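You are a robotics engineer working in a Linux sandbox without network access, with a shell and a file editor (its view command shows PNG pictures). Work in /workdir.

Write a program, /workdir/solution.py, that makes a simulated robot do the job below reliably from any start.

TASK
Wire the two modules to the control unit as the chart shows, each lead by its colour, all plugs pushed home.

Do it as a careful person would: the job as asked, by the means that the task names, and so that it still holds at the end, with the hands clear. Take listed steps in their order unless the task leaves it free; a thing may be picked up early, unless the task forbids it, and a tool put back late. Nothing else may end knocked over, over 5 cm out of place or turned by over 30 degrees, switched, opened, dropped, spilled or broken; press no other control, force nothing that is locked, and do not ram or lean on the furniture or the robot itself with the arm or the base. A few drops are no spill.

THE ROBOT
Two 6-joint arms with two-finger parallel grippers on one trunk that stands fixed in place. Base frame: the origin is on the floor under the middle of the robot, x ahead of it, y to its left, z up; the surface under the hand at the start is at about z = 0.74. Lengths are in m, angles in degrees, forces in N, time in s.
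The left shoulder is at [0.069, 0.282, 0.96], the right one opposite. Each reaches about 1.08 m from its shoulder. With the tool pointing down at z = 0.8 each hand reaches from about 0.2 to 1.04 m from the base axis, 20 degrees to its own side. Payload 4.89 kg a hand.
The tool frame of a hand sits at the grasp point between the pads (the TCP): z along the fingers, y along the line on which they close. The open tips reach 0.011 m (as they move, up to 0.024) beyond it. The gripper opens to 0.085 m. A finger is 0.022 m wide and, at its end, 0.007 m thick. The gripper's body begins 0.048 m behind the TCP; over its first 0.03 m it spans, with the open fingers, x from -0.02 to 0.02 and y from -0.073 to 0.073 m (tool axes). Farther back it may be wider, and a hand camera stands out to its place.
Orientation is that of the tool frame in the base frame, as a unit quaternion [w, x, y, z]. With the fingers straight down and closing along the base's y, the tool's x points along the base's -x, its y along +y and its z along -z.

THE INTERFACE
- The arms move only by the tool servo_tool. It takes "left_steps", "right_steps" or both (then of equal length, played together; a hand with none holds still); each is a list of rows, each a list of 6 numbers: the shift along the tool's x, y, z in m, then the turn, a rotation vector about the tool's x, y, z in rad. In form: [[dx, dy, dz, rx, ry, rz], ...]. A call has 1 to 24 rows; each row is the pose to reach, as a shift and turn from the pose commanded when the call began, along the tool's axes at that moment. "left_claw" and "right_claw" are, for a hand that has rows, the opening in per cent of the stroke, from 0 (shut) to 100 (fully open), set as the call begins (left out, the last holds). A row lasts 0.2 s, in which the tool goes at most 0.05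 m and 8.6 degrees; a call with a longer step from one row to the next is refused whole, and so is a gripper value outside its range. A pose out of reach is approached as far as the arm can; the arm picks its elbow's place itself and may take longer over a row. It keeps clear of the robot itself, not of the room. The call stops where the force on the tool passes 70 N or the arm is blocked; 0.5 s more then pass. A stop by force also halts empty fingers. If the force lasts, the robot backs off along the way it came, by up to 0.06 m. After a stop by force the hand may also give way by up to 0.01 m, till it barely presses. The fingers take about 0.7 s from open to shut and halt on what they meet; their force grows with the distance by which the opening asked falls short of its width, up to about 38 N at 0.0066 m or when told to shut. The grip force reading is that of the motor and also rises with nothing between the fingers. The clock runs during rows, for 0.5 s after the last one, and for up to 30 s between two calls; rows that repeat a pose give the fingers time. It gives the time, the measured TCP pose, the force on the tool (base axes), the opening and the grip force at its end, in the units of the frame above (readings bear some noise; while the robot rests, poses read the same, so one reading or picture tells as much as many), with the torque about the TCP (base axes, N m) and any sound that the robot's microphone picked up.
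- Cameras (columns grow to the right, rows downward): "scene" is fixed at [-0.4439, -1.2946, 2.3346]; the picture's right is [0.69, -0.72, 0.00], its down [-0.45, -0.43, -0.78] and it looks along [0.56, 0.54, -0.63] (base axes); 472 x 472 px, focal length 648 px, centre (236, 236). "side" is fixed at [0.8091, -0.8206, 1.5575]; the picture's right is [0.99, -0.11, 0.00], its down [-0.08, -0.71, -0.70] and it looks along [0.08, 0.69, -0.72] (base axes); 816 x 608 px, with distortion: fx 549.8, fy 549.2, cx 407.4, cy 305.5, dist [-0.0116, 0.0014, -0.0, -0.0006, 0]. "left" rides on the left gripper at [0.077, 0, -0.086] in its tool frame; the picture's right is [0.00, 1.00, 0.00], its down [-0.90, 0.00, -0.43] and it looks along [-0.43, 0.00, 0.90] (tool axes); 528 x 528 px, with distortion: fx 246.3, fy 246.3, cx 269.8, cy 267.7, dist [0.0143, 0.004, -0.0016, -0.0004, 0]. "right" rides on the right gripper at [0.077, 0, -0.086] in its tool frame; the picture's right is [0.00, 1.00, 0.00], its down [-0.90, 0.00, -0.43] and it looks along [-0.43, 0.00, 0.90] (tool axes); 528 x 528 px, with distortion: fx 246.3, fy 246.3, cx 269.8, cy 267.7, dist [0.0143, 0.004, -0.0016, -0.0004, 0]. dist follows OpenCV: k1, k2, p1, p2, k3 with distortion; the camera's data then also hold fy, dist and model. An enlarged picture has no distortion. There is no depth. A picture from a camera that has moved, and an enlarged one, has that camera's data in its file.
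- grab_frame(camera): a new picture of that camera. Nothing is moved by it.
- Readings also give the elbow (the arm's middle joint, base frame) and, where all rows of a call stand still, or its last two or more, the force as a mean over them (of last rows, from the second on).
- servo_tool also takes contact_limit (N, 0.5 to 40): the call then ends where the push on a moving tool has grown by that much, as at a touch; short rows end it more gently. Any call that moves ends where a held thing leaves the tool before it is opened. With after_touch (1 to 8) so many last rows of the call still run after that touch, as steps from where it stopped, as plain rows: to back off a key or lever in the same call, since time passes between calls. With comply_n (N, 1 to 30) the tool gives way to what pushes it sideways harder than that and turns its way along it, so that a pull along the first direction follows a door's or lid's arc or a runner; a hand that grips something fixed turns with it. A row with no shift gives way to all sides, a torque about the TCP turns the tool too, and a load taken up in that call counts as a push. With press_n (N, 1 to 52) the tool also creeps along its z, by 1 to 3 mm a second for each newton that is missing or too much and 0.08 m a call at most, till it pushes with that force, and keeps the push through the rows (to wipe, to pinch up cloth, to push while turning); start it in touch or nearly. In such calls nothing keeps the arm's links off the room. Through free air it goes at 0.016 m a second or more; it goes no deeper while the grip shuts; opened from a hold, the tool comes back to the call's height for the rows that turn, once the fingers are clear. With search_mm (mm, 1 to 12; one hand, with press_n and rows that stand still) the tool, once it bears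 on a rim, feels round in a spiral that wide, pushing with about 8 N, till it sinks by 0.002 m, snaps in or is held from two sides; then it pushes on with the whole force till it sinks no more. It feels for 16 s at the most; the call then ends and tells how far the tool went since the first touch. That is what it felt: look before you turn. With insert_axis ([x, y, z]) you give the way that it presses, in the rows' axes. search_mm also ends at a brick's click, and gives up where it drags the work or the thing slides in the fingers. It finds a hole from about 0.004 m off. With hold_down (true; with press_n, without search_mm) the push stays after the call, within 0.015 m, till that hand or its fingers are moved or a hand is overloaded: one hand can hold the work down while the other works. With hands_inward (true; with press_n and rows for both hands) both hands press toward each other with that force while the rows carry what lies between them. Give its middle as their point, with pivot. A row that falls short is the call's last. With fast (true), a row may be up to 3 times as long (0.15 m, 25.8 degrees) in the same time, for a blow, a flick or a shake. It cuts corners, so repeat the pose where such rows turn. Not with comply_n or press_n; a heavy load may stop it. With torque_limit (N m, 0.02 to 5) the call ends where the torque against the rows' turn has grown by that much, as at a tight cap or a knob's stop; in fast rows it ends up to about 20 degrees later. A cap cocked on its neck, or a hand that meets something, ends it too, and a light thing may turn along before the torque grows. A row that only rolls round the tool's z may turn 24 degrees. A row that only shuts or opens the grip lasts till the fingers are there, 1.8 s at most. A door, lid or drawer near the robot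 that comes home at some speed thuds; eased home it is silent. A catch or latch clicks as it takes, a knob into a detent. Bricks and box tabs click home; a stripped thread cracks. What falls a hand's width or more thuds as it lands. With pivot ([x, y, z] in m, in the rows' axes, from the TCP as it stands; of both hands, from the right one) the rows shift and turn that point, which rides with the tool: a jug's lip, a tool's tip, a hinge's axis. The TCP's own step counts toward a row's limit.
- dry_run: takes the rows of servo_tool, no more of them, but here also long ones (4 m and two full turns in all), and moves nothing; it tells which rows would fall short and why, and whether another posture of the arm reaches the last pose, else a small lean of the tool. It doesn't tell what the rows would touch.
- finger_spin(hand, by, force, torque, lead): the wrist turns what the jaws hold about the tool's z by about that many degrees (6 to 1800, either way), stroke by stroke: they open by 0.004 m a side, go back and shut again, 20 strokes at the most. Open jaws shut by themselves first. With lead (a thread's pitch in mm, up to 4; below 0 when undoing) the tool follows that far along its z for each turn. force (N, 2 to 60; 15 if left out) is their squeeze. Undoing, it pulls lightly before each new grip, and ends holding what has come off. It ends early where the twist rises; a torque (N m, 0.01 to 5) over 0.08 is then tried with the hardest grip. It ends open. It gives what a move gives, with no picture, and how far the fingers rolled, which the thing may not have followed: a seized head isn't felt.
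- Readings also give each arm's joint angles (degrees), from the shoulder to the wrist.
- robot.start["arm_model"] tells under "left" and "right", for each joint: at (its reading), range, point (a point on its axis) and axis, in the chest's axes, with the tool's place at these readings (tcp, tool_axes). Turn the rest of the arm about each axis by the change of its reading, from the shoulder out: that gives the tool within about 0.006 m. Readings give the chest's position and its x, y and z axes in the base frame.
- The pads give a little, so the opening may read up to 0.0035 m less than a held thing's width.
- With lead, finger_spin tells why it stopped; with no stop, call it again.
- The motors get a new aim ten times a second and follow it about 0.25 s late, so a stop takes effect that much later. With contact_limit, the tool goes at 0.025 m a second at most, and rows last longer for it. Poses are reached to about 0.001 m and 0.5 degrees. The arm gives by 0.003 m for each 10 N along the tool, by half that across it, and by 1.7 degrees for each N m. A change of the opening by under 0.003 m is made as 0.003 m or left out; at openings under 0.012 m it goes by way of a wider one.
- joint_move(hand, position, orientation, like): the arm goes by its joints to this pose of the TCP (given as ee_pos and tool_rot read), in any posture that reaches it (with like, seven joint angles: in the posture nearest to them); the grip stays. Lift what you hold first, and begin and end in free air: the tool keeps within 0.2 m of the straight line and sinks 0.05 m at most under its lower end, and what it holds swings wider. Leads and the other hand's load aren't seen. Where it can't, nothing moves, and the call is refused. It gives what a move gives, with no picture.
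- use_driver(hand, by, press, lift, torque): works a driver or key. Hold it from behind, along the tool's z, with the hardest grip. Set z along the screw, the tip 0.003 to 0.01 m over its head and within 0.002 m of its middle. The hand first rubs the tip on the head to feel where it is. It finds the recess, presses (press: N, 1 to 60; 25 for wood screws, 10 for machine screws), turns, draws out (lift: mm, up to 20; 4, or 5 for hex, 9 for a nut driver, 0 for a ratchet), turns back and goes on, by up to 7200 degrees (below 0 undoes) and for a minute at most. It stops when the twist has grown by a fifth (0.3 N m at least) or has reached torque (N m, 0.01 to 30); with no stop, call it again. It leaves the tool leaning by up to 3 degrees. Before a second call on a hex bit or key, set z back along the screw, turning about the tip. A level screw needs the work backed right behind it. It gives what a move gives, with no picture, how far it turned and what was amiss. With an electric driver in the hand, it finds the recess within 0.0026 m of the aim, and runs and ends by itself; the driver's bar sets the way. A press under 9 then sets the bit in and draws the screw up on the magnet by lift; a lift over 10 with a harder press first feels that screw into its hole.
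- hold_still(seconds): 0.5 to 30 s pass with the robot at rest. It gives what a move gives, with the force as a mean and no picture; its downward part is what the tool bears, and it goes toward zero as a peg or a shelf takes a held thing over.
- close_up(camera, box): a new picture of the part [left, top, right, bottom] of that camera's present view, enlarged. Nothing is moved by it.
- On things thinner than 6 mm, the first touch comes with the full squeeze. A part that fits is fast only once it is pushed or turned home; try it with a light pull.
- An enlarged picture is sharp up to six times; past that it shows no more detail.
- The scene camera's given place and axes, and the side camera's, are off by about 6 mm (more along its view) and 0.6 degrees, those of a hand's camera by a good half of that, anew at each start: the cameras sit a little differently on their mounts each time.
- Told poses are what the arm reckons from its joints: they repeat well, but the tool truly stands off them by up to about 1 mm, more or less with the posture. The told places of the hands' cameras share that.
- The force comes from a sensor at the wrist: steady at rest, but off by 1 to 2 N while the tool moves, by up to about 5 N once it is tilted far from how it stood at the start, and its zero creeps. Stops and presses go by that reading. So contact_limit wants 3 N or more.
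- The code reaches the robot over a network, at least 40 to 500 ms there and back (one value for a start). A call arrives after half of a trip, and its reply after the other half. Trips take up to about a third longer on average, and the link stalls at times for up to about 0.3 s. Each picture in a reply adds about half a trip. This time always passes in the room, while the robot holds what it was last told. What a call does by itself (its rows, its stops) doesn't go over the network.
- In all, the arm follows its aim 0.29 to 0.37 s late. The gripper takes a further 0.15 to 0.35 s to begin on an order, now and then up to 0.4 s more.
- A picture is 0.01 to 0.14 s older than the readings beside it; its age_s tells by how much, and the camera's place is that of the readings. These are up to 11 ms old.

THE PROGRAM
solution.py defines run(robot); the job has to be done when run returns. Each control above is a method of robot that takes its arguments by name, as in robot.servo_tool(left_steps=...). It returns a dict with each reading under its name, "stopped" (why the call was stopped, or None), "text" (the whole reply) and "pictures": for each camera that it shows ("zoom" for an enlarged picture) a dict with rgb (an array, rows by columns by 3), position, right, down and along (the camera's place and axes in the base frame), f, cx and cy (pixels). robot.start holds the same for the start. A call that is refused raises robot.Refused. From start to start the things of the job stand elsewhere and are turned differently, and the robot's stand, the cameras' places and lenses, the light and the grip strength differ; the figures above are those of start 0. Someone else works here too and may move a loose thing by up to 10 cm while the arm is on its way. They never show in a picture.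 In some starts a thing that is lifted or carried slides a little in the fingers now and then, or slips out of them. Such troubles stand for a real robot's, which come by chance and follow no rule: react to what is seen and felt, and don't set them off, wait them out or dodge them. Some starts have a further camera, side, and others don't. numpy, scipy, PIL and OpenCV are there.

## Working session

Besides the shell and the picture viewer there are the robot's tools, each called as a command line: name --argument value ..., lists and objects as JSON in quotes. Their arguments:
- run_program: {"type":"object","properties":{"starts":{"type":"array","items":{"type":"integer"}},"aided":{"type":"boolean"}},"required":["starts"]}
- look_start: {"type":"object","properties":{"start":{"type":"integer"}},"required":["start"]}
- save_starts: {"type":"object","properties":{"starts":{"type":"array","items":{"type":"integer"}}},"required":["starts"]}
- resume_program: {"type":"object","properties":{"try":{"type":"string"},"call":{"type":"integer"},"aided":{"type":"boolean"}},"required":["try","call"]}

Start 0 reads:
time_s: 0.0
left_ee_pos: [0.6146, 0.3236, 1.0233]
left_tool_rot: [0.0, 0.0, 1.0, 0.0]
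left_contact_force: [0.0, 0.0, 0.0]
left_moment: [0.0, 0.0, 0.0]
left_grip_width: 0.0853
left_grip_force: 0.0
left_joint angles: [-3.9, 9.7, 0.0, 97.1, 106.8, 90.0, -3.9]
left_elbow: [0.1319, 0.418, 1.3791]
right_ee_pos: [0.6204, -0.282, 1.0476]
right_tool_rot: [0.001, 0.0, 1.0, 0.0]
right_contact_force: [0.0, 0.0, 0.0]
right_moment: [0.0, 0.0, 0.0]
right_grip_width: 0.0853
right_grip_force: 0.1
right_joint angles: [0.5, 10.8, 0.0, 92.2, 103.1, 90.0, 0.4]
right_elbow: [0.139, -0.4119, 1.378]
chest position: [0.0, 0.0001, 0.96]
chest axes: [[1.0, -0.0004, 0.0], [0.0004, 1.0, 0.0], [0.0, 0.0, 1.0]]
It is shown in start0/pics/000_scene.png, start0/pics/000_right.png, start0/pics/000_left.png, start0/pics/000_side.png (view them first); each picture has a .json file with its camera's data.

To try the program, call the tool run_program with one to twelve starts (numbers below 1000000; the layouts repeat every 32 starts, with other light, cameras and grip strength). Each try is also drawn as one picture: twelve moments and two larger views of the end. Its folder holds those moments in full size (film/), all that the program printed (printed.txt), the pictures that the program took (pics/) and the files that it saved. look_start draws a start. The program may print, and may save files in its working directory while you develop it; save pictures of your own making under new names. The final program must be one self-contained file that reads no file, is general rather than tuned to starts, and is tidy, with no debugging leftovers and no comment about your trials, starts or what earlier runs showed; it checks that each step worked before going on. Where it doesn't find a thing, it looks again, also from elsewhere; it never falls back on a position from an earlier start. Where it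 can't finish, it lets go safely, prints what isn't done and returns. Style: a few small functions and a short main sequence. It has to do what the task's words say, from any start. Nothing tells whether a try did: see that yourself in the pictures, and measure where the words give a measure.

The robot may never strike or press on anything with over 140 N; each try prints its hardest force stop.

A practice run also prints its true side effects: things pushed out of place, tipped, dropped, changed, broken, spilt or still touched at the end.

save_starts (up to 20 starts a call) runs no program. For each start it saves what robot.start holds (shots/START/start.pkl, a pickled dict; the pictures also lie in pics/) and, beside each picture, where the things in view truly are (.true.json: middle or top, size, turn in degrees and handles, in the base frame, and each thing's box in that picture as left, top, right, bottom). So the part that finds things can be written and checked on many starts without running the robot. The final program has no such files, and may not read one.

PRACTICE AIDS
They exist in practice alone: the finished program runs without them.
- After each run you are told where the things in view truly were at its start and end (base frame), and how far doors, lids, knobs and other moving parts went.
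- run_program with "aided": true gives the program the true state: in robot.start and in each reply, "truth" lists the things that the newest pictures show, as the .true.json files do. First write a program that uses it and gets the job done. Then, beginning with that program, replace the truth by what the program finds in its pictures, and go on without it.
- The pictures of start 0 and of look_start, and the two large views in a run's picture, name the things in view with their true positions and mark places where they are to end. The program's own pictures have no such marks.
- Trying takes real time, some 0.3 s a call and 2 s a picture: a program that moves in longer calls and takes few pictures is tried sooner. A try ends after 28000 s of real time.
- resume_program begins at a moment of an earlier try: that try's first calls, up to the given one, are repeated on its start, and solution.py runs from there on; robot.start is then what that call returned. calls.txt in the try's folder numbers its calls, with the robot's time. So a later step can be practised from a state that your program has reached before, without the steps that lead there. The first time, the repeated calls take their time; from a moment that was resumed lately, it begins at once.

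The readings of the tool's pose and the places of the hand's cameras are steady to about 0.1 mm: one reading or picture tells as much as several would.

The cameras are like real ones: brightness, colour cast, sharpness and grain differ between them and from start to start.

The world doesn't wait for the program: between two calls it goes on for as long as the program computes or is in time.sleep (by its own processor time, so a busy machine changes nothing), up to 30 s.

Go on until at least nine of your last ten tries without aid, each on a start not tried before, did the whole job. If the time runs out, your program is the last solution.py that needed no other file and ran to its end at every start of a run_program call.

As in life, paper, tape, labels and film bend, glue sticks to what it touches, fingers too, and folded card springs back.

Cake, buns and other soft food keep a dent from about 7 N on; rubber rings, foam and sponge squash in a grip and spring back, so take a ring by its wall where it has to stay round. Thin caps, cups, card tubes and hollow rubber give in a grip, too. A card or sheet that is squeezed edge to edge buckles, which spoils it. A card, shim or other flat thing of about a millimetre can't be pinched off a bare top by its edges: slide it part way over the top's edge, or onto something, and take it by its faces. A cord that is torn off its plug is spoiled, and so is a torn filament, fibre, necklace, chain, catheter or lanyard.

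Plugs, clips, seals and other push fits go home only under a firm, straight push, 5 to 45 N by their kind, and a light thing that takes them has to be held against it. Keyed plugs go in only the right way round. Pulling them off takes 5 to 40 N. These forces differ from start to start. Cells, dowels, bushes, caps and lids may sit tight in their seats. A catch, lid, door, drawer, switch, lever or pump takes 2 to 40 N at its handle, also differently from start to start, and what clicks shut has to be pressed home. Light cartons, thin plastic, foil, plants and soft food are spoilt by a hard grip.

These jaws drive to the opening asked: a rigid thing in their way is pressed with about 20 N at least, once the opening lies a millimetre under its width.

```bash
cd /workdir; ls -laR . | head -50; for f in start0/pics/*.json; do echo $f; cat $f; echo; done; nproc; free -g; python3 -c "import cv2, scipy, numpy; print(cv2.__version__, scipy.__version__, numpy.__version__)"
```

```text
.:
total 16
drwxr-xr-x  4 agent agent 4096 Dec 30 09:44 .
drwxr-xr-x 22 root  root  4096 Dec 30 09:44 ..
drwxr-xr-x  2 agent agent 4096 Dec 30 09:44 pics
drwxr-xr-x  3 agent agent 4096 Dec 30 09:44 start0

./pics:
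total 8
drwxr-xr-x 2 agent agent 4096 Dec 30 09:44 .
drwxr-xr-x 4 agent agent 4096 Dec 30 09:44 ..

./start0:
total 12
drwxr-xr-x 3 agent agent 4096 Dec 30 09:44 .
drwxr-xr-x 4 agent agent 4096 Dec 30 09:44 ..
drwxr-xr-x 2 agent agent 4096 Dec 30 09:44 pics

./start0/pics:
total 1812
drwxr-xr-x 2 agent agent   4096 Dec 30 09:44 .
drwxr-xr-x 3 agent agent   4096 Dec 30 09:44 ..
-rw-r--r-- 1 agent agent    274 Jan  1  1970 000_left.json
-rw-r--r-- 1 agent agent 338984 Jan  1  1970 000_left.png
-rw-r--r-- 1 agent agent    272 Jan  1  1970 000_right.json
-rw-r--r-- 1 agent agent 370064 Jan  1  1970 000_right.png
-rw-r--r-- 1 agent agent    200 Jan  1  1970 000_scene.json
-rw-r--r-- 1 agent agent 366787 Jan  1  1970 000_scene.png
-rw-r--r-- 1 agent agent    275 Jan  1  1970 000_side.json
-rw-r--r-- 1 agent agent 746994 Jan  1  1970 000_side.png
start0/pics/000_left.json
{"position": [0.5377, 0.3236, 1.1088], "right": [-0.0003, 1.0, 0.0017], "down": [0.9034, -0.0005, 0.4289], "along": [0.4289, 0.0017, -0.9034], "f": 246.3, "cx": 269.8, "cy": 267.7, "fy": 246.3, "dist": [0.0143, 0.004, -0.0016, -0.0004, 0], "model": "radial", "age_s": 0.027}
start0/pics/000_right.json
{"position": [0.5437, -0.282, 1.133], "right": [0.0001, 1.0, 0.0007], "down": [0.9025, -0.0004, 0.4306], "along": [0.4306, 0.0005, -0.9025], "f": 246.3, "cx": 269.8, "cy": 267.7, "fy": 246.3, "dist": [0.0143, 0.004, -0.0016, -0.0004, 0], "model": "radial", "age_s": 0.026}
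start0/pics/000_scene.json
{"position": [-0.4439, -1.2946, 2.3346], "right": [0.6916, -0.7223, 0.0], "down": [-0.4532, -0.4339, -0.7787], "along": [0.5624, 0.5385, -0.6274], "f": 648.4, "cx": 236.0, "cy": 236.0, "age_s": 0.041}
start0/pics/000_side.json
{"position": [0.8091, -0.8206, 1.5575], "right": [0.9937, -0.1125, 0.0], "down": [-0.0807, -0.7129, -0.6967], "along": [0.0784, 0.6922, -0.7174], "f": 549.8, "cx": 407.4, "cy": 305.5, "fy": 549.2, "dist": [-0.0116, 0.0014, -0.0, -0.0006, 0], "model": "radial", "age_s": 0.05}
2
               total        used        free      shared  buff/cache   available
Mem:               3           0           3           0           0           3
Swap:              0           0           0
4.12.0 1.16.1 2.3.5
```

View /workdir/start0/pics/000_scene.png

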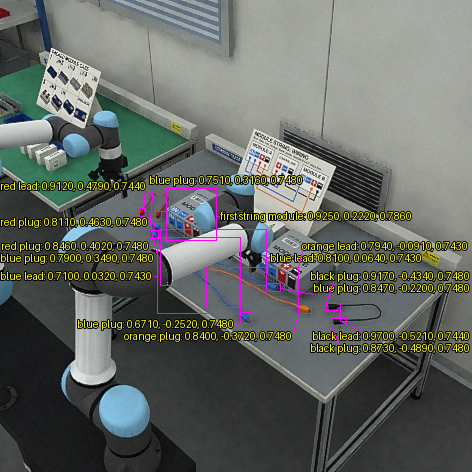

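View /workdir/start0/pics/000_right.png

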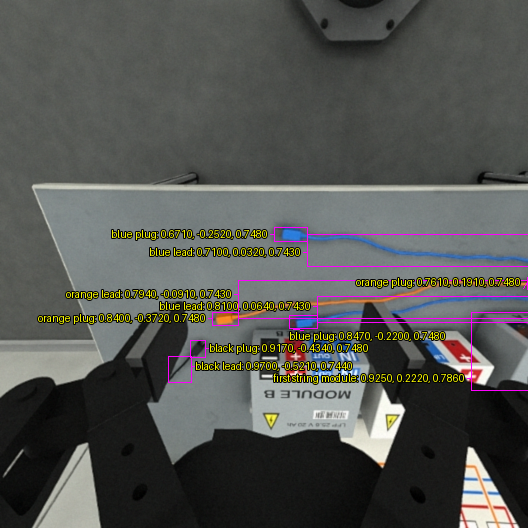

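View /workdir/start0/pics/000_left.png

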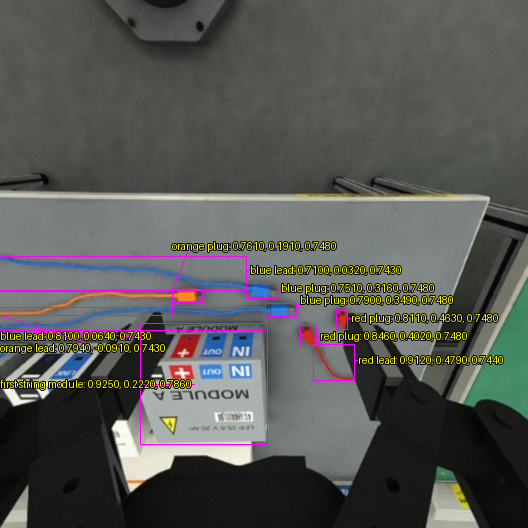

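View /workdir/start0/pics/000_side.png

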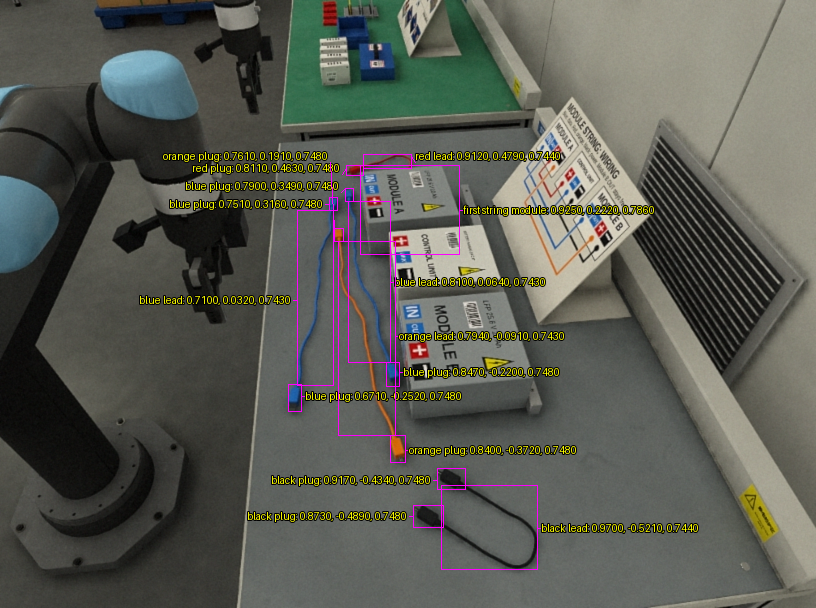

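save_starts --starts '[0,1,2,3,4,5,6,7,8,9,10,11,12,13,14,15]'

```text
shots/0: start.pkl, pics/000_scene.true.json, pics/000_right.true.json, pics/000_left.true.json, pics/000_side.true.json
shots/1: start.pkl, pics/000_scene.true.json, pics/000_right.true.json, pics/000_left.true.json, pics/000_side.true.json
shots/2: start.pkl, pics/000_scene.true.json, pics/000_right.true.json, pics/000_left.true.json, pics/000_side.true.json
shots/3: start.pkl, pics/000_scene.true.json, pics/000_right.true.json, pics/000_left.true.json, pics/000_side.true.json
shots/4: start.pkl, pics/000_scene.true.json, pics/000_right.true.json, pics/000_left.true.json, pics/000_side.true.json
shots/5: start.pkl, pics/000_scene.true.json, pics/000_right.true.json, pics/000_left.true.json, pics/000_side.true.json
shots/6: start.pkl, pics/000_scene.true.json, pics/000_right.true.json, pics/000_left.true.json, pics/000_side.true.json
shots/7: start.pkl, pics/000_scene.true.json, pics/000_right.true.json, pics/000_left.true.json, pics/000_side.true.json
shots/8: start.pkl, pics/000_scene.true.json, pics/000_right.true.json, pics/000_left.true.json, pics/000_side.true.json
shots/9: start.pkl, pics/000_scene.true.json, pics/000_right.true.json, pics/000_left.true.json, pics/000_side.true.json
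shots/10: start.pkl, pics/000_scene.true.json, pics/000_right.true.json, pics/000_left.true.json, pics/000_side.true.json
shots/11: start.pkl, pics/000_scene.true.json, pics/000_right.true.json, pics/000_left.true.json, pics/000_side.true.json
shots/12: start.pkl, pics/000_scene.true.json, pics/000_right.true.json, pics/000_left.true.json, pics/000_side.true.json
shots/13: start.pkl, pics/000_scene.true.json, pics/000_right.true.json, pics/000_left.true.json, pics/000_side.true.json
shots/14: start.pkl, pics/000_scene.true.json, pics/000_right.true.json, pics/000_left.true.json, pics/000_side.true.json
shots/15: start.pkl, pics/000_scene.true.json, pics/000_right.true.json, pics/000_left.true.json, pics/000_side.true.json
```

look_start --start 1

```text
time_s: 0.0
left_ee_pos: [0.5686, 0.297, 1.0853]
left_tool_rot: [0.0, 0.003, 1.0, 0.001]
left_contact_force: [0.0, 0.0, 0.0]
left_moment: [0.0, 0.0, 0.0]
left_grip_width: 0.0851
left_grip_force: 0.1
left_joint angles: [-1.2, 2.4, 0.0, 95.9, 98.3, 90.1, -1.5]
left_elbow: [0.0781, 0.413, 1.3851]
right_ee_pos: [0.5882, -0.153, 1.0375]
right_tool_rot: [0.0, 0.0, 1.0, 0.001]
right_contact_force: [0.0, 0.0, 0.0]
right_moment: [0.0, 0.0, 0.0]
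right_grip_width: 0.0851
right_grip_force: 0.0
right_joint angles: [13.7, 13.1, 0.0, 90.9, 103.9, 89.9, 13.7]
right_elbow: [0.152, -0.39, 1.3739]
chest position: [-0.0001, -0.0001, 0.9599]
chest axes: [[1.0, -0.0004, 0.0], [0.0004, 1.0, 0.0], [0.0, 0.0, 1.0]]
pictures: runs/002_start1/pics/000_scene.png, runs/002_start1/pics/000_right.png, runs/002_start1/pics/000_left.png, runs/002_start1/pics/000_side.png
```

```bash
cd /workdir; ls shots/0 shots/0/pics; cat shots/0/pics/000_side.true.json; echo; cat shots/0/pics/000_scene.true.json; echo; python3 -c "
import pickle
s=pickle.load(open('shots/0/start.pkl','rb'))
for k,v in s.items():
    if k=='pictures':
        for c,p in v.items(): print(c,{a:(b if a!='rgb' else b.shape) for a,b in p.items()})
    else: print(k,repr(v))
"
```

```text
shots/0:
pics
start.pkl

shots/0/pics:
000_left.json
000_left.png
000_left.true.json
000_right.json
000_right.png
000_right.true.json
000_scene.json
000_scene.png
000_scene.true.json
000_side.json
000_side.png
000_side.true.json
{"time_s": 0.0, "things": [{"name": "red lead", "centre": [0.912, 0.479, 0.744], "corners": [[0.865, 0.413, 0.748], [0.963, 0.478, 0.742], [0.939, 0.529, 0.742], [0.831, 0.474, 0.748]], "top_z": 0.748, "box": [363, 154, 411, 168]}, {"name": "red plug", "centre": [0.811, 0.463, 0.748], "size": [0.017, 0.016, 0.05], "yaw": 119.0, "tilt": 90, "foot_top_z": [0.74, 0.756], "box": [346, 165, 363, 175]}, {"name": "red plug", "centre": [0.846, 0.402, 0.748], "size": [0.017, 0.016, 0.05], "yaw": 119.0, "tilt": 90, "foot_top_z": [0.74, 0.756]}, {"name": "blue lead", "centre": [0.81, 0.064, 0.743], "corners": [[0.843, -0.196, 0.748], [0.843, -0.196, 0.748], [0.791, 0.324, 0.748], [0.791, 0.324, 0.748]], "top_z": 0.748, "box": [348, 201, 390, 362]}, {"name": "blue plug", "centre":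 [0.79, 0.349, 0.748], "size": [0.017, 0.016, 0.053], "yaw": 2.0, "tilt": 90, "foot_top_z": [0.74, 0.756], "box": [345, 188, 353, 201]}, {"name": "blue plug", "centre": [0.847, -0.22, 0.748], "size": [0.017, 0.016, 0.053], "yaw": -170.0, "tilt": 90, "foot_top_z": [0.74, 0.756], "box": [386, 362, 399, 386]}, {"name": "black lead", "centre": [0.97, -0.521, 0.744], "corners": [[0.995, -0.573, 0.742], [1.026, -0.533, 0.742], [0.935, -0.448, 0.748], [0.891, -0.503, 0.748]], "top_z": 0.748, "box": [441, 485, 537, 569]}, {"name": "black plug", "centre": [0.917, -0.434, 0.748], "size": [0.017, 0.016, 0.05], "yaw": 52.0, "tilt": 90, "foot_top_z": [0.74, 0.756], "box": [437, 468, 465, 489]}, {"name": "black plug", "centre": [0.873, -0.489, 0.748], "size": [0.017, 0.016, 0.05], "yaw": 52.0, "tilt": 90, "foot_top_z": [0.74, 0.756], "box": [413, 505, 443, 527]}, {"name": "blue lead", "centre": [0.71, 0.032, 0.743], "corners": [[0.674, -0.228, 0.748], [0.747, 0.292, 0.748], [0.747, 0.292, 0.748], [0.674, -0.228, 0.748]], "top_z": 0.748, "box": [297, 210, 333, 385]}, {"name": "blue plug", "centre": [0.751, 0.316, 0.748], "size": [0.017, 0.016, 0.053], "yaw": -10.0, "tilt": 90, "foot_top_z": [0.74, 0.756], "box": [329, 197, 337, 210]}, {"name": "blue plug", "centre": [0.671, -0.252, 0.748], "size": [0.017, 0.016, 0.053], "yaw": 172.0, "tilt": 90, "foot_top_z": [0.74, 0.756], "box": [288, 384, 301, 411]}, {"name": "orange lead", "centre": [0.794, -0.091, 0.743], "corners": [[0.836, -0.349, 0.748], [0.836, -0.349, 0.748], [0.762, 0.168, 0.748], [0.762, 0.168, 0.748]], "top_z": 0.748, "box": [338, 241, 395, 435]}, {"name": "orange plug", "centre": [0.761, 0.191, 0.748], "size": [0.017, 0.016, 0.05], "yaw": 3.0, "tilt": 90, "foot_top_z": [0.74, 0.756], "box": [334, 228, 343, 241]}, {"name":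 "orange plug", "centre": [0.84, -0.372, 0.748], "size": [0.017, 0.016, 0.05], "yaw": -170.0, "tilt": 90, "foot_top_z": [0.74, 0.756], "box": [390, 435, 405, 462]}, {"name": "first string module", "centre": [0.925, 0.222, 0.786], "size": [0.2, 0.2, 0.093], "yaw": -88.0, "tilt": 0, "foot_top_z": [0.74, 0.833], "box": [360, 165, 459, 254]}]}
{"time_s": 0.0, "things": [{"name": "red lead", "centre": [0.912, 0.479, 0.744], "corners": [[0.865, 0.413, 0.748], [0.963, 0.478, 0.742], [0.939, 0.529, 0.742], [0.831, 0.474, 0.748]], "top_z": 0.748, "box": [144, 193, 169, 211]}, {"name": "red plug", "centre": [0.811, 0.463, 0.748], "size": [0.017, 0.016, 0.05], "yaw": 119.0, "tilt": 90, "foot_top_z": [0.74, 0.756], "box": [139, 208, 145, 216]}, {"name": "red plug", "centre": [0.846, 0.402, 0.748], "size": [0.017, 0.016, 0.05], "yaw": 119.0, "tilt": 90, "foot_top_z": [0.74, 0.756], "box": [155, 211, 161, 219]}, {"name": "blue lead", "centre": [0.81, 0.064, 0.743], "corners": [[0.843, -0.196, 0.748], [0.843, -0.196, 0.748], [0.791, 0.324, 0.748], [0.791, 0.324, 0.748]], "top_z": 0.748, "box": [160, 229, 266, 285]}, {"name": "blue plug", "centre": [0.79, 0.349, 0.748], "size": [0.017, 0.016, 0.053], "yaw": 2.0, "tilt": 90, "foot_top_z": [0.74, 0.756], "box": [151, 223, 161, 230]}, {"name": "blue plug", "centre": [0.847, -0.22, 0.748], "size": [0.017, 0.016, 0.053], "yaw": -170.0, "tilt": 90, "foot_top_z": [0.74, 0.756], "box": [266, 283, 280, 291]}, {"name": "black lead", "centre": [0.97, -0.521, 0.744], "corners": [[0.995, -0.573, 0.742], [1.026, -0.533, 0.742], [0.935, -0.448, 0.748], [0.891, -0.503, 0.748]], "top_z": 0.748, "box": [340, 303, 381, 321]}, {"name": "black plug", "centre": [0.917, -0.434, 0.748], "size": [0.017, 0.016, 0.05], "yaw": 52.0, "tilt": 90, "foot_top_z": [0.74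, 0.756], "box": [326, 303, 340, 310]}, {"name": "black plug", "centre": [0.873, -0.489, 0.748], "size": [0.017, 0.016, 0.05], "yaw": 52.0, "tilt": 90, "foot_top_z": [0.74, 0.756], "box": [331, 318, 346, 325]}, {"name": "blue lead", "centre": [0.71, 0.032, 0.743], "corners": [[0.674, -0.228, 0.748], [0.747, 0.292, 0.748], [0.747, 0.292, 0.748], [0.674, -0.228, 0.748]], "top_z": 0.748, "box": [157, 237, 240, 313]}, {"name": "blue plug", "centre": [0.751, 0.316, 0.748], "size": [0.017, 0.016, 0.053], "yaw": -10.0, "tilt": 90, "foot_top_z": [0.74, 0.756], "box": [149, 230, 158, 238]}, {"name": "blue plug", "centre": [0.671, -0.252, 0.748], "size": [0.017, 0.016, 0.053], "yaw": 172.0, "tilt": 90, "foot_top_z": [0.74, 0.756], "box": [240, 312, 251, 323]}, {"name": "orange lead", "centre": [0.794, -0.091, 0.743], "corners": [[0.836, -0.349, 0.748], [0.836, -0.349, 0.748], [0.762, 0.168, 0.748], [0.762, 0.168, 0.748]], "top_z": 0.748, "box": [206, 267, 298, 307]}, {"name": "orange plug", "centre": [0.761, 0.191, 0.748], "size": [0.017, 0.016, 0.05], "yaw": 3.0, "tilt": 90, "foot_top_z": [0.74, 0.756]}, {"name": "orange plug", "centre": [0.84, -0.372, 0.748], "size": [0.017, 0.016, 0.05], "yaw": -170.0, "tilt": 90, "foot_top_z": [0.74, 0.756], "box": [298, 305, 311, 313]}, {"name": "first string module", "centre": [0.925, 0.222, 0.786], "size": [0.2, 0.2, 0.093], "yaw": -88.0, "tilt": 0, "foot_top_z": [0.74, 0.833], "box": [166, 188, 216, 240]}]}
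stopped None
text 'time_s: 0.0\nleft_ee_pos: [0.6146, 0.3236, 1.0233]\nleft_tool_rot: [0.0, 0.0, 1.0, 0.0]\nleft_contact_force: [0.0, 0.0, 0.0]\nleft_moment: [0.0, 0.0, 0.0]\nleft_grip_width: 0.0853\nleft_grip_force: 0.0\nleft_joint angles: [-3.9, 9.7, 0.0, 97.1, 106.8, 90.0, -3.9]\nleft_elbow: [0.1319, 0.418, 1.3791]\nright_ee_pos: [0.6204, -0.282, 1.0476]\nright_tool_rot: [0.001, 0.0, 1.0, 0.0]\nright_contact_force: [0.0, 0.0, 0.0]\nright_moment: [0.0, 0.0, 0.0]\nright_grip_width: 0.0853\nright_grip_force: 0.1\nright_joint angles: [0.5, 10.8, 0.0, 92.2, 103.1, 90.0, 0.4]\nright_elbow: [0.139, -0.4119, 1.378]\nchest position: [0.0, 0.0001, 0.96]\nchest axes: [[1.0, -0.0004, 0.0], [0.0004, 1.0, 0.0], [0.0, 0.0, 1.0]]'
time_s 0.0
left_ee_pos [0.6146, 0.3236, 1.0233]
left_tool_rot [0.0, 0.0, 1.0, 0.0]
left_contact_force [0.0, 0.0, 0.0]
left_moment [0.0, 0.0, 0.0]
left_grip_width 0.0853
left_grip_force 0.0
left_joint angles [-3.9, 9.7, 0.0, 97.1, 106.8, 90.0, -3.9]
left_elbow [0.1319, 0.418, 1.3791]
right_ee_pos [0.6204, -0.282, 1.0476]
right_tool_rot [0.001, 0.0, 1.0, 0.0]
right_contact_force [0.0, 0.0, 0.0]
right_moment [0.0, 0.0, 0.0]
right_grip_width 0.0853
right_grip_force 0.1
right_joint angles [0.5, 10.8, 0.0, 92.2, 103.1, 90.0, 0.4]
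right_elbow [0.139, -0.4119, 1.378]
chest position [0.0, 0.0001, 0.96]
chest axes [[1.0, -0.0004, 0.0], [0.0004, 1.0, 0.0], [0.0, 0.0, 1.0]]
scene {'position': array([-0.4439, -1.2946,  2.3346]), 'right': array([ 0.6916, -0.7223,  0.    ]), 'down': array([-0.4532, -0.4339, -0.7787]), 'along': array([ 0.5624,  0.5385, -0.6274]), 'f': 648.4, 'cx': 236.0, 'cy': 236.0, 'age_s': 0.041, 'rgb': (472, 472, 3)}
right {'position': array([ 0.5437, -0.282 ,  1.133 ]), 'right': array([1.e-04, 1.e+00, 7.e-04]), 'down': array([ 9.025e-01, -4.000e-04,  4.306e-01]), 'along': array([ 4.306e-01,  5.000e-04, -9.025e-01]), 'f': 246.3, 'cx': 269.8, 'cy': 267.7, 'fy': 246.3, 'dist': array([ 0.0143,  0.004 , -0.0016, -0.0004,  0.    ]), 'model': 'radial', 'age_s': 0.026, 'rgb': (528, 528, 3)}
left {'position': array([0.5377, 0.3236, 1.1088]), 'right': array([-3.0e-04,  1.0e+00,  1.7e-03]), 'down': array([ 9.034e-01, -5.000e-04,  4.289e-01]), 'along': array([ 0.4289,  0.0017, -0.9034]), 'f': 246.3, 'cx': 269.8, 'cy': 267.7, 'fy': 246.3, 'dist': array([ 0.0143,  0.004 , -0.0016, -0.0004,  0.    ]), 'model': 'radial', 'age_s': 0.027, 'rgb': (528, 528, 3)}
side {'position': array([ 0.8091, -0.8206,  1.5575]), 'right': array([ 0.9937, -0.1125,  0.    ]), 'down': array([-0.0807, -0.7129, -0.6967]), 'along': array([ 0.0784,  0.6922, -0.7174]), 'f': 549.8, 'cx': 407.4, 'cy': 305.5, 'fy': 549.2, 'dist': array([-0.0116,  0.0014, -0.    , -0.0006,  0.    ]), 'model': 'radial', 'age_s': 0.05, 'rgb': (608, 816, 3)}
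arm_model {'left': {'at': [-3.93, 9.69, 0.0, 97.14, 106.79, 90.0, -3.91], 'range': [[-170.0, 170.0], [-95.0, 112.0], [0.0, 0.0], [2.0, 164.0], [-66.0, 273.0], [-170.0, 170.0], [-175.0, 175.0]], 'point': [[0.06, 0.42, 0.0], [0.0695, 0.2823, 0.0], [0.0695, 0.2823, 0.0], [0.1318, 0.4179, 0.4189], [0.5062, 0.4436, 0.3054], [0.5149, 0.3169, 0.3054], [0.6145, 0.3237, 0.2054]], 'axis': [[0.0, 0.0, -1.0], [-0.0685, 0.9977, 0.0], [0.0, 0.0, 0.0], [-0.0685, 0.9977, 0.0], [0.0685, -0.9977, 0.0], [0.9977, 0.0685, -0.0007], [0.0007, 0.0001, 1.0]], 'slides': [False, False, False, False, False, False, False], 'tcp': [0.6144, 0.3237, 0.0633], 'tool_axes': [[-1.0, -0.0003, 0.0007], [-0.0003, 1.0, -0.0001], [-0.0007, -0.0001, -1.0]]}, 'right': {'at': [0.45, 10.76, 0.0, 92.22, 103.06, 90.04, 0.44], 'range': [[-170.0, 170.0], [-95.0, 112.0], [0.0, 0.0], [2.0, 164.0], [-66.0, 273.0], [-170.0, 170.0], [-175.0, 175.0]], 'point': [[0.06, -0.42, 0.0], [0.0589, -0.282, 0.0], [0.0589, -0.282, 0.0], [0.1393, -0.4124, 0.4175], [0.5213, -0.4094, 0.3295], [0.5203, -0.2824, 0.3295], [0.6204, -0.2816, 0.2296]], 'axis': [[0.0, 0.0, 1.0], [-0.0079, 1.0, 0.0], [0.0, 0.0, 0.0], [-0.0079, 1.0, 0.0], [0.0079, -1.0, 0.0], [-1.0, -0.0079, -0.0013], [0.0013, -0.0007, -1.0]], 'slides': [False, False, False, False, False, False, False], 'tcp': [0.6206, -0.2817, 0.0876], 'tool_axes': [[-1.0, -0.0002, -0.0013], [-0.0002, 1.0, -0.0007], [0.0013, -0.0007, -1.0]]}}
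```

View /workdir/runs/002_start1/pics/000_side.png

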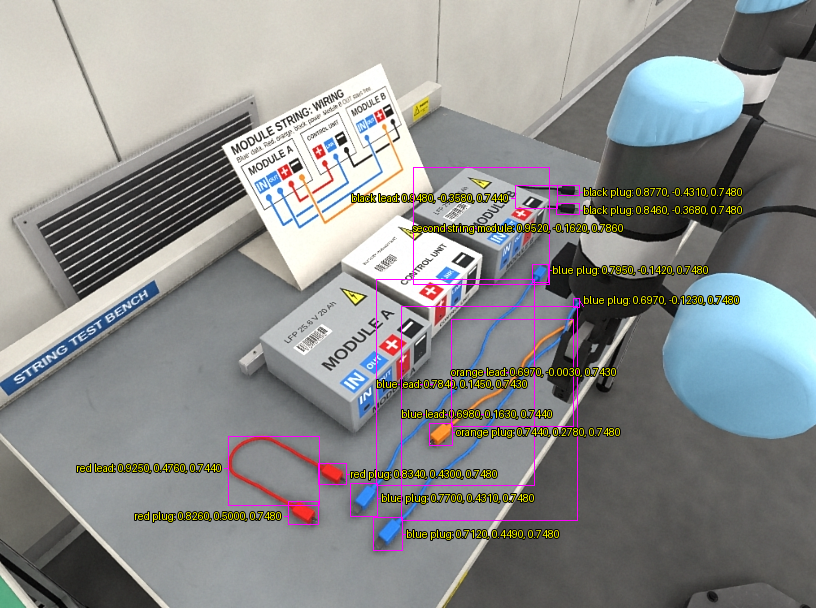

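```bash
cd /workdir; mkdir -p tmp; cat > montage.py <<'E'
import sys,cv2,numpy as np
def montage(files,out,cols,w=None):
    ims=[cv2.imread(f) if isinstance(f,str) else f for f in files]
    ims=[i for i in ims if i is not None]
    if w: ims=[cv2.resize(i,(w,int(i.shape[0]*w/i.shape[1])),interpolation=cv2.INTER_AREA if w<i.shape[1] else cv2.INTER_CUBIC) for i in ims]
    H=max(i.shape[0] for i in ims);W=max(i.shape[1] for i in ims)
    rows=(len(ims)+cols-1)//cols
    M=np.zeros((rows*H,cols*W,3),np.uint8)
    for k,i in enumerate(ims): M[k//cols*H:k//cols*H+i.shape[0],k%cols*W:k%cols*W+i.shape[1]]=i
    cv2.imwrite(out,M)
if __name__=='__main__':
    montage(sys.argv[4:],sys.argv[1],int(sys.argv[2]),int(sys.argv[3]) or None)
E
python3 montage.py tmp/m1.png 3 0 shots/{2,3,4,5,6,7}/pics/000_side.png; python3 montage.py tmp/m2.png 3 0 shots/{8,9,10,11,12,13}/pics/000_side.png
python3 - <<'E'
import json,glob
for s in range(16):
    th={}
    for f in glob.glob(f'shots/{s}/pics/*.true.json'):
        for t in json.load(open(f))['things']:
            th[(t['name'],tuple(t['centre']))]=t
    print('start',s)
    for k,t in sorted(th.items()):
        if 'lead' in t['name']: continue
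        print('   ',t['name'],t['centre'],t.get('size'),t.get('yaw'),t.get('foot_top_z'))
E
```

```text
start 0
    black plug [0.873, -0.489, 0.748] [0.017, 0.016, 0.05] 52.0 [0.74, 0.756]
    black plug [0.917, -0.434, 0.748] [0.017, 0.016, 0.05] 52.0 [0.74, 0.756]
    blue plug [0.671, -0.252, 0.748] [0.017, 0.016, 0.053] 172.0 [0.74, 0.756]
    blue plug [0.751, 0.316, 0.748] [0.017, 0.016, 0.053] -10.0 [0.74, 0.756]
    blue plug [0.79, 0.349, 0.748] [0.017, 0.016, 0.053] 2.0 [0.74, 0.756]
    blue plug [0.847, -0.22, 0.748] [0.017, 0.016, 0.053] -170.0 [0.74, 0.756]
    first string module [0.925, 0.222, 0.786] [0.2, 0.2, 0.093] -88.0 [0.74, 0.833]
    orange plug [0.761, 0.191, 0.748] [0.017, 0.016, 0.05] 3.0 [0.74, 0.756]
    orange plug [0.84, -0.372, 0.748] [0.017, 0.016, 0.05] -170.0 [0.74, 0.756]
    red plug [0.811, 0.463, 0.748] [0.017, 0.016, 0.05] 119.0 [0.74, 0.756]
    red plug [0.846, 0.402, 0.748] [0.017, 0.016, 0.05] 119.0 [0.74, 0.756]
start 1
    black plug [0.846, -0.368, 0.748] [0.017, 0.016, 0.05] 116.0 [0.74, 0.756]
    black plug [0.877, -0.431, 0.748] [0.017, 0.016, 0.05] 116.0 [0.74, 0.756]
    blue plug [0.697, -0.123, 0.748] [0.017, 0.016, 0.053] -177.0 [0.74, 0.757]
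    blue plug [0.712, 0.449, 0.748] [0.017, 0.016, 0.053] -3.0 [0.74, 0.756]
    blue plug [0.77, 0.431, 0.748] [0.017, 0.016, 0.053] 3.0 [0.74, 0.756]
    blue plug [0.795, -0.142, 0.748] [0.017, 0.016, 0.053] -177.0 [0.74, 0.756]
    orange plug [0.653, -0.284, 0.748] [0.017, 0.016, 0.05] 171.0 [0.74, 0.756]
    orange plug [0.744, 0.278, 0.748] [0.017, 0.016, 0.05] -9.0 [0.74, 0.756]
    red plug [0.826, 0.5, 0.748] [0.017, 0.016, 0.05] 97.0 [0.74, 0.756]
    red plug [0.834, 0.43, 0.748] [0.017, 0.016, 0.05] 97.0 [0.74, 0.756]
    second string module [0.952, -0.162, 0.786] [0.2, 0.2, 0.093] -90.0 [0.74, 0.833]
start 2
    black plug [0.934, -0.38, 0.748] [0.017, 0.016, 0.05] 59.0 [0.74, 0.756]
    black plug [0.97, -0.32, 0.748] [0.017, 0.016, 0.05] 59.0 [0.74, 0.756]
    blue plug [0.649, -0.184, 0.748] [0.017, 0.016, 0.053] 177.0 [0.74, 0.756]
    blue plug [0.68, 0.388, 0.748] [0.017, 0.016, 0.053] -3.0 [0.74, 0.756]
    blue plug [0.76, 0.475, 0.748] [0.017, 0.016, 0.053] 2.0 [0.74, 0.756]
    blue plug [0.779, -0.097, 0.748] [0.017, 0.016, 0.053] -171.0 [0.74, 0.757]
    first string module [0.957, 0.321, 0.787] [0.2, 0.2, 0.093] -86.0 [0.74, 0.834]
    orange plug [0.729, -0.27, 0.748] [0.017, 0.016, 0.05] 171.0 [0.74, 0.756]
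    orange plug [0.816, 0.294, 0.748] [0.017, 0.016, 0.05] -8.0 [0.74, 0.756]
    red plug [0.888, 0.472, 0.748] [0.017, 0.016, 0.05] 63.0 [0.74, 0.756]
    red plug [0.919, 0.535, 0.748] [0.017, 0.016, 0.05] 63.0 [0.74, 0.756]
start 3
    black plug [0.791, -0.469, 0.748] [0.017, 0.016, 0.05] 79.0 [0.74, 0.756]
    black plug [0.805, -0.4, 0.748] [0.017, 0.016, 0.05] 79.0 [0.74, 0.756]
    blue plug [0.666, -0.363, 0.748] [0.017, 0.016, 0.053] 177.0 [0.74, 0.756]
    blue plug [0.695, 0.209, 0.748] [0.017, 0.016, 0.053] -3.0 [0.74, 0.756]
    blue plug [0.78, -0.241, 0.748] [0.017, 0.016, 0.053] 175.0 [0.74, 0.756]
    blue plug [0.82, 0.33, 0.748] [0.017, 0.016, 0.053] -4.0 [0.74, 0.756]
    orange plug [0.715, -0.39, 0.748] [0.017, 0.016, 0.05] 168.0 [0.74, 0.756]
    orange plug [0.823, 0.167, 0.748] [0.017, 0.016, 0.05] -18.0 [0.74, 0.757]
    red plug [0.935, 0.439, 0.748] [0.017, 0.016, 0.05] 111.0 [0.74, 0.756]
    red plug [0.96, 0.374, 0.748] [0.017, 0.016, 0.05] 111.0 [0.74, 0.756]
    second string module [0.923, -0.217, 0.786] [0.2, 0.2, 0.093] -87.0 [0.74, 0.833]
start 4
    black plug [0.846, -0.459, 0.748] [0.017, 0.016, 0.05] 110.0 [0.74, 0.756]
    black plug [0.87, -0.524, 0.748] [0.017, 0.016, 0.05] 110.0 [0.74, 0.756]
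    blue plug [0.648, 0.325, 0.748] [0.017, 0.016, 0.053] 4.0 [0.74, 0.756]
    blue plug [0.684, -0.247, 0.748] [0.017, 0.016, 0.053] -176.0 [0.74, 0.756]
    blue plug [0.744, 0.339, 0.748] [0.017, 0.016, 0.053] 9.0 [0.74, 0.756]
    blue plug [0.83, -0.228, 0.748] [0.017, 0.016, 0.053] -171.0 [0.74, 0.756]
    orange plug [0.709, -0.444, 0.748] [0.017, 0.016, 0.05] 177.0 [0.74, 0.756]
    orange plug [0.742, 0.124, 0.748] [0.017, 0.016, 0.05] -3.0 [0.74, 0.756]
    red plug [0.891, 0.321, 0.748] [0.017, 0.016, 0.05] 79.0 [0.74, 0.756]
    red plug [0.905, 0.389, 0.748] [0.017, 0.016, 0.05] 79.0 [0.74, 0.756]
start 5
    black plug [0.887, -0.398, 0.748] [0.017, 0.016, 0.05] 96.0 [0.74, 0.756]
    black plug [0.894, -0.468, 0.748] [0.017, 0.016, 0.05] 96.0 [0.74, 0.756]
    blue plug [0.661, 0.236, 0.748] [0.017, 0.016, 0.053] 2.0 [0.74, 0.756]
    blue plug [0.681, -0.337, 0.748] [0.017, 0.016, 0.053] -178.0 [0.74, 0.756]
    blue plug [0.748, 0.354, 0.748] [0.017, 0.016, 0.053] 3.0 [0.74, 0.756]
    blue plug [0.778, -0.219, 0.748] [0.017, 0.016, 0.053] -177.0 [0.74, 0.756]
    orange plug [0.73, -0.347, 0.748] [0.017, 0.016, 0.05] 177.0 [0.74, 0.756]
    orange plug [0.732, 0.222, 0.748] [0.017, 0.016, 0.05] 4.0 [0.74, 0.756]
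    red plug [0.868, 0.355, 0.748] [0.017, 0.016, 0.05] 90.0 [0.74, 0.756]
    red plug [0.868, 0.425, 0.748] [0.017, 0.016, 0.05] 90.0 [0.74, 0.756]
start 6
    black plug [0.905, -0.442, 0.748] [0.017, 0.016, 0.05] 56.0 [0.74, 0.756]
    black plug [0.944, -0.384, 0.748] [0.017, 0.016, 0.05] 56.0 [0.74, 0.756]
    blue plug [0.709, 0.273, 0.748] [0.017, 0.016, 0.053] 8.0 [0.74, 0.756]
    blue plug [0.717, 0.396, 0.748] [0.017, 0.016, 0.053] 8.0 [0.74, 0.756]
    blue plug [0.787, -0.295, 0.748] [0.017, 0.016, 0.053] -172.0 [0.74, 0.757]
    blue plug [0.817, -0.163, 0.748] [0.017, 0.016, 0.053] -174.0 [0.74, 0.756]
    orange plug [0.754, -0.391, 0.748] [0.017, 0.016, 0.05] 173.0 [0.74, 0.756]
    orange plug [0.823, 0.174, 0.748] [0.017, 0.016, 0.05] -14.0 [0.74, 0.756]
    red plug [0.857, 0.405, 0.748] [0.017, 0.016, 0.05] 73.0 [0.74, 0.756]
    red plug [0.877, 0.473, 0.748] [0.017, 0.016, 0.05] 73.0 [0.74, 0.756]
start 7
    black plug [0.861, -0.36, 0.748] [0.017, 0.016, 0.05] 113.0 [0.74, 0.756]
    black plug [0.888, -0.425, 0.748] [0.017, 0.016, 0.05] 113.0 [0.74, 0.756]
    blue plug [0.657, 0.408, 0.748] [0.017, 0.016, 0.053] 4.0 [0.74, 0.756]
    blue plug [0.696, -0.357, 0.748] [0.017, 0.016, 0.053] 170.0 [0.74, 0.756]
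    blue plug [0.72, -0.16, 0.748] [0.017, 0.016, 0.053] -166.0 [0.74, 0.756]
    blue plug [0.796, 0.207, 0.748] [0.017, 0.016, 0.053] -10.0 [0.74, 0.756]
    orange plug [0.665, -0.242, 0.748] [0.017, 0.016, 0.05] 177.0 [0.74, 0.756]
    orange plug [0.734, 0.32, 0.748] [0.017, 0.016, 0.05] -7.0 [0.74, 0.756]
    red plug [0.786, 0.394, 0.748] [0.017, 0.016, 0.05] 77.0 [0.74, 0.756]
    red plug [0.802, 0.462, 0.748] [0.017, 0.016, 0.05] 77.0 [0.74, 0.756]
start 8
    black plug [0.8, -0.544, 0.748] [0.017, 0.016, 0.05] 88.0 [0.74, 0.756]
    black plug [0.802, -0.474, 0.748] [0.017, 0.016, 0.05] 88.0 [0.74, 0.756]
    blue plug [0.633, -0.451, 0.748] [0.017, 0.016, 0.053] 174.0 [0.74, 0.756]
    blue plug [0.691, 0.119, 0.748] [0.017, 0.016, 0.053] -6.0 [0.74, 0.756]
    blue plug [0.764, 0.212, 0.748] [0.017, 0.016, 0.053] 2.0 [0.74, 0.756]
    blue plug [0.782, -0.36, 0.748] [0.017, 0.016, 0.053] -178.0 [0.74, 0.756]
    orange plug [0.708, -0.381, 0.748] [0.017, 0.016, 0.05] 178.0 [0.74, 0.756]
    orange plug [0.727, 0.188, 0.748] [0.017, 0.016, 0.05] -2.0 [0.74, 0.756]
    red plug [0.812, 0.333, 0.748] [0.017, 0.016, 0.05] 109.0 [0.74, 0.756]
    red plug [0.835, 0.267, 0.748] [0.017, 0.016, 0.05] 109.0 [0.74, 0.756]
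start 9
    black plug [0.775, -0.359, 0.748] [0.017, 0.016, 0.05] 59.0 [0.74, 0.756]
    black plug [0.811, -0.299, 0.748] [0.017, 0.016, 0.05] 59.0 [0.74, 0.756]
    blue plug [0.682, -0.028, 0.748] [0.017, 0.016, 0.053] 166.0 [0.74, 0.756]
    blue plug [0.694, -0.233, 0.748] [0.017, 0.016, 0.053] 170.0 [0.74, 0.756]
    blue plug [0.791, 0.332, 0.748] [0.017, 0.016, 0.053] -10.0 [0.74, 0.756]
    blue plug [0.821, 0.527, 0.748] [0.017, 0.016, 0.053] -14.0 [0.74, 0.756]
    first string module [0.947, 0.319, 0.786] [0.2, 0.2, 0.093] -91.0 [0.74, 0.833]
    orange plug [0.71, -0.315, 0.748] [0.017, 0.016, 0.05] 170.0 [0.74, 0.756]
    orange plug [0.808, 0.246, 0.748] [0.017, 0.016, 0.05] -10.0 [0.74, 0.756]
    red plug [0.917, 0.535, 0.748] [0.017, 0.016, 0.05] 106.0 [0.74, 0.756]
    red plug [0.936, 0.468, 0.748] [0.017, 0.016, 0.05] 106.0 [0.74, 0.756]
start 10
    black plug [0.762, -0.499, 0.748] [0.017, 0.016, 0.05] 53.0 [0.74, 0.756]
    black plug [0.805, -0.443, 0.748] [0.017, 0.016, 0.05] 53.0 [0.74, 0.756]
    blue plug [0.683, 0.283, 0.748] [0.017, 0.016, 0.053] 2.0 [0.74, 0.756]
    blue plug [0.706, -0.29, 0.748] [0.017, 0.016, 0.053] -178.0 [0.74, 0.757]
    blue plug [0.741, 0.275, 0.748] [0.017, 0.016, 0.053] 5.0 [0.74, 0.756]
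    blue plug [0.796, -0.295, 0.748] [0.017, 0.016, 0.053] -175.0 [0.74, 0.756]
    orange plug [0.682, -0.411, 0.748] [0.017, 0.016, 0.05] 172.0 [0.74, 0.756]
    orange plug [0.785, 0.148, 0.748] [0.017, 0.016, 0.05] -19.0 [0.74, 0.757]
    red plug [0.828, 0.413, 0.748] [0.017, 0.016, 0.05] 94.0 [0.74, 0.756]
    red plug [0.832, 0.344, 0.748] [0.017, 0.016, 0.05] 94.0 [0.74, 0.756]
start 11
    black plug [0.908, -0.383, 0.748] [0.017, 0.016, 0.05] 96.0 [0.74, 0.756]
    black plug [0.915, -0.453, 0.748] [0.017, 0.016, 0.05] 96.0 [0.74, 0.756]
    blue plug [0.659, -0.245, 0.748] [0.017, 0.016, 0.053] 178.0 [0.74, 0.756]
    blue plug [0.681, 0.328, 0.748] [0.017, 0.016, 0.053] -2.0 [0.74, 0.756]
    blue plug [0.81, -0.303, 0.748] [0.017, 0.016, 0.053] 180.0 [0.74, 0.756]
    blue plug [0.812, 0.27, 0.748] [0.017, 0.016, 0.053] 0.0 [0.74, 0.756]
    orange plug [0.76, 0.304, 0.748] [0.017, 0.016, 0.05] 0.0 [0.74, 0.756]
    orange plug [0.762, -0.265, 0.748] [0.017, 0.016, 0.05] -180.0 [0.74, 0.756]
    red plug [0.936, 0.359, 0.748] [0.017, 0.016, 0.05] 82.0 [0.74, 0.756]
    red plug [0.946, 0.428, 0.748] [0.017, 0.016, 0.05] 82.0 [0.74, 0.756]
start 12
    black plug [0.765, -0.347, 0.748] [0.017, 0.016, 0.05] 121.0 [0.74, 0.756]
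    black plug [0.801, -0.408, 0.748] [0.017, 0.016, 0.05] 121.0 [0.74, 0.756]
    blue plug [0.669, -0.218, 0.748] [0.017, 0.016, 0.053] 175.0 [0.74, 0.756]
    blue plug [0.675, -0.323, 0.748] [0.017, 0.016, 0.053] 171.0 [0.74, 0.756]
    blue plug [0.676, 0.355, 0.748] [0.017, 0.016, 0.053] 3.0 [0.74, 0.756]
    blue plug [0.814, 0.225, 0.748] [0.017, 0.016, 0.053] -27.0 [0.74, 0.756]
    first string module [0.965, 0.26, 0.786] [0.2, 0.2, 0.093] -86.0 [0.74, 0.833]
    orange plug [0.753, 0.34, 0.748] [0.017, 0.016, 0.05] -6.0 [0.74, 0.756]
    orange plug [0.801, -0.221, 0.748] [0.017, 0.016, 0.05] -178.0 [0.74, 0.756]
    red plug [0.906, 0.438, 0.748] [0.017, 0.016, 0.05] 66.0 [0.74, 0.756]
    red plug [0.934, 0.502, 0.748] [0.017, 0.016, 0.05] 66.0 [0.74, 0.756]
start 13
    black plug [0.812, -0.396, 0.748] [0.017, 0.016, 0.05] 93.0 [0.74, 0.756]
    black plug [0.816, -0.466, 0.748] [0.017, 0.016, 0.05] 93.0 [0.74, 0.756]
    blue plug [0.771, 0.377, 0.748] [0.017, 0.016, 0.053] 3.0 [0.74, 0.756]
    blue plug [0.774, -0.196, 0.748] [0.017, 0.016, 0.053] 175.0 [0.74, 0.756]
    blue plug [0.803, -0.296, 0.748] [0.017, 0.016, 0.053] 177.0 [0.74, 0.756]
    blue plug [0.837, 0.276, 0.748] [0.017, 0.016, 0.053] -3.0 [0.74, 0.756]
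    orange plug [0.677, -0.259, 0.748] [0.017, 0.016, 0.05] 173.0 [0.74, 0.756]
    orange plug [0.744, 0.307, 0.748] [0.017, 0.016, 0.05] -7.0 [0.74, 0.756]
    red plug [0.885, 0.415, 0.748] [0.017, 0.016, 0.05] 123.0 [0.74, 0.756]
    red plug [0.923, 0.356, 0.748] [0.017, 0.016, 0.05] 123.0 [0.74, 0.756]
    second string module [0.957, -0.211, 0.786] [0.2, 0.2, 0.093] -94.0 [0.74, 0.833]
start 14
    black plug [0.928, -0.412, 0.748] [0.017, 0.016, 0.05] 126.0 [0.74, 0.756]
    black plug [0.969, -0.469, 0.748] [0.017, 0.016, 0.05] 126.0 [0.74, 0.756]
    blue plug [0.677, -0.262, 0.748] [0.017, 0.016, 0.053] 179.0 [0.74, 0.756]
    blue plug [0.687, 0.311, 0.748] [0.017, 0.016, 0.053] 1.0 [0.74, 0.756]
    blue plug [0.762, 0.353, 0.748] [0.017, 0.016, 0.053] 3.0 [0.74, 0.756]
    blue plug [0.794, -0.219, 0.748] [0.017, 0.016, 0.053] -177.0 [0.74, 0.756]
    first string module [0.928, 0.224, 0.786] [0.2, 0.2, 0.093] -84.0 [0.74, 0.833]
    orange plug [0.678, 0.23, 0.748] [0.017, 0.016, 0.05] 13.0 [0.74, 0.756]
    orange plug [0.795, -0.328, 0.748] [0.017, 0.016, 0.05] -168.0 [0.74, 0.756]
    red plug [0.837, 0.367, 0.748] [0.017, 0.016, 0.05] 83.0 [0.74, 0.756]
    red plug [0.846, 0.437, 0.748] [0.017, 0.016, 0.05] 83.0 [0.74, 0.756]
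start 15
    black plug [0.92, -0.46, 0.748] [0.017, 0.016, 0.05] 73.0 [0.74, 0.756]
    black plug [0.94, -0.393, 0.748] [0.017, 0.016, 0.05] 73.0 [0.74, 0.756]
    blue plug [0.665, 0.303, 0.748] [0.017, 0.016, 0.053] 1.0 [0.74, 0.756]
    blue plug [0.675, -0.27, 0.748] [0.017, 0.016, 0.053] -179.0 [0.74, 0.756]
    blue plug [0.767, 0.363, 0.748] [0.017, 0.016, 0.053] 4.0 [0.74, 0.756]
    blue plug [0.811, -0.209, 0.748] [0.017, 0.016, 0.053] -176.0 [0.74, 0.756]
    orange plug [0.763, 0.206, 0.748] [0.017, 0.016, 0.05] 0.0 [0.74, 0.756]
    orange plug [0.764, -0.363, 0.748] [0.017, 0.016, 0.05] -180.0 [0.74, 0.756]
    red plug [0.812, 0.461, 0.748] [0.017, 0.016, 0.05] 121.0 [0.74, 0.756]
    red plug [0.848, 0.401, 0.748] [0.017, 0.016, 0.05] 121.0 [0.74, 0.756]
```

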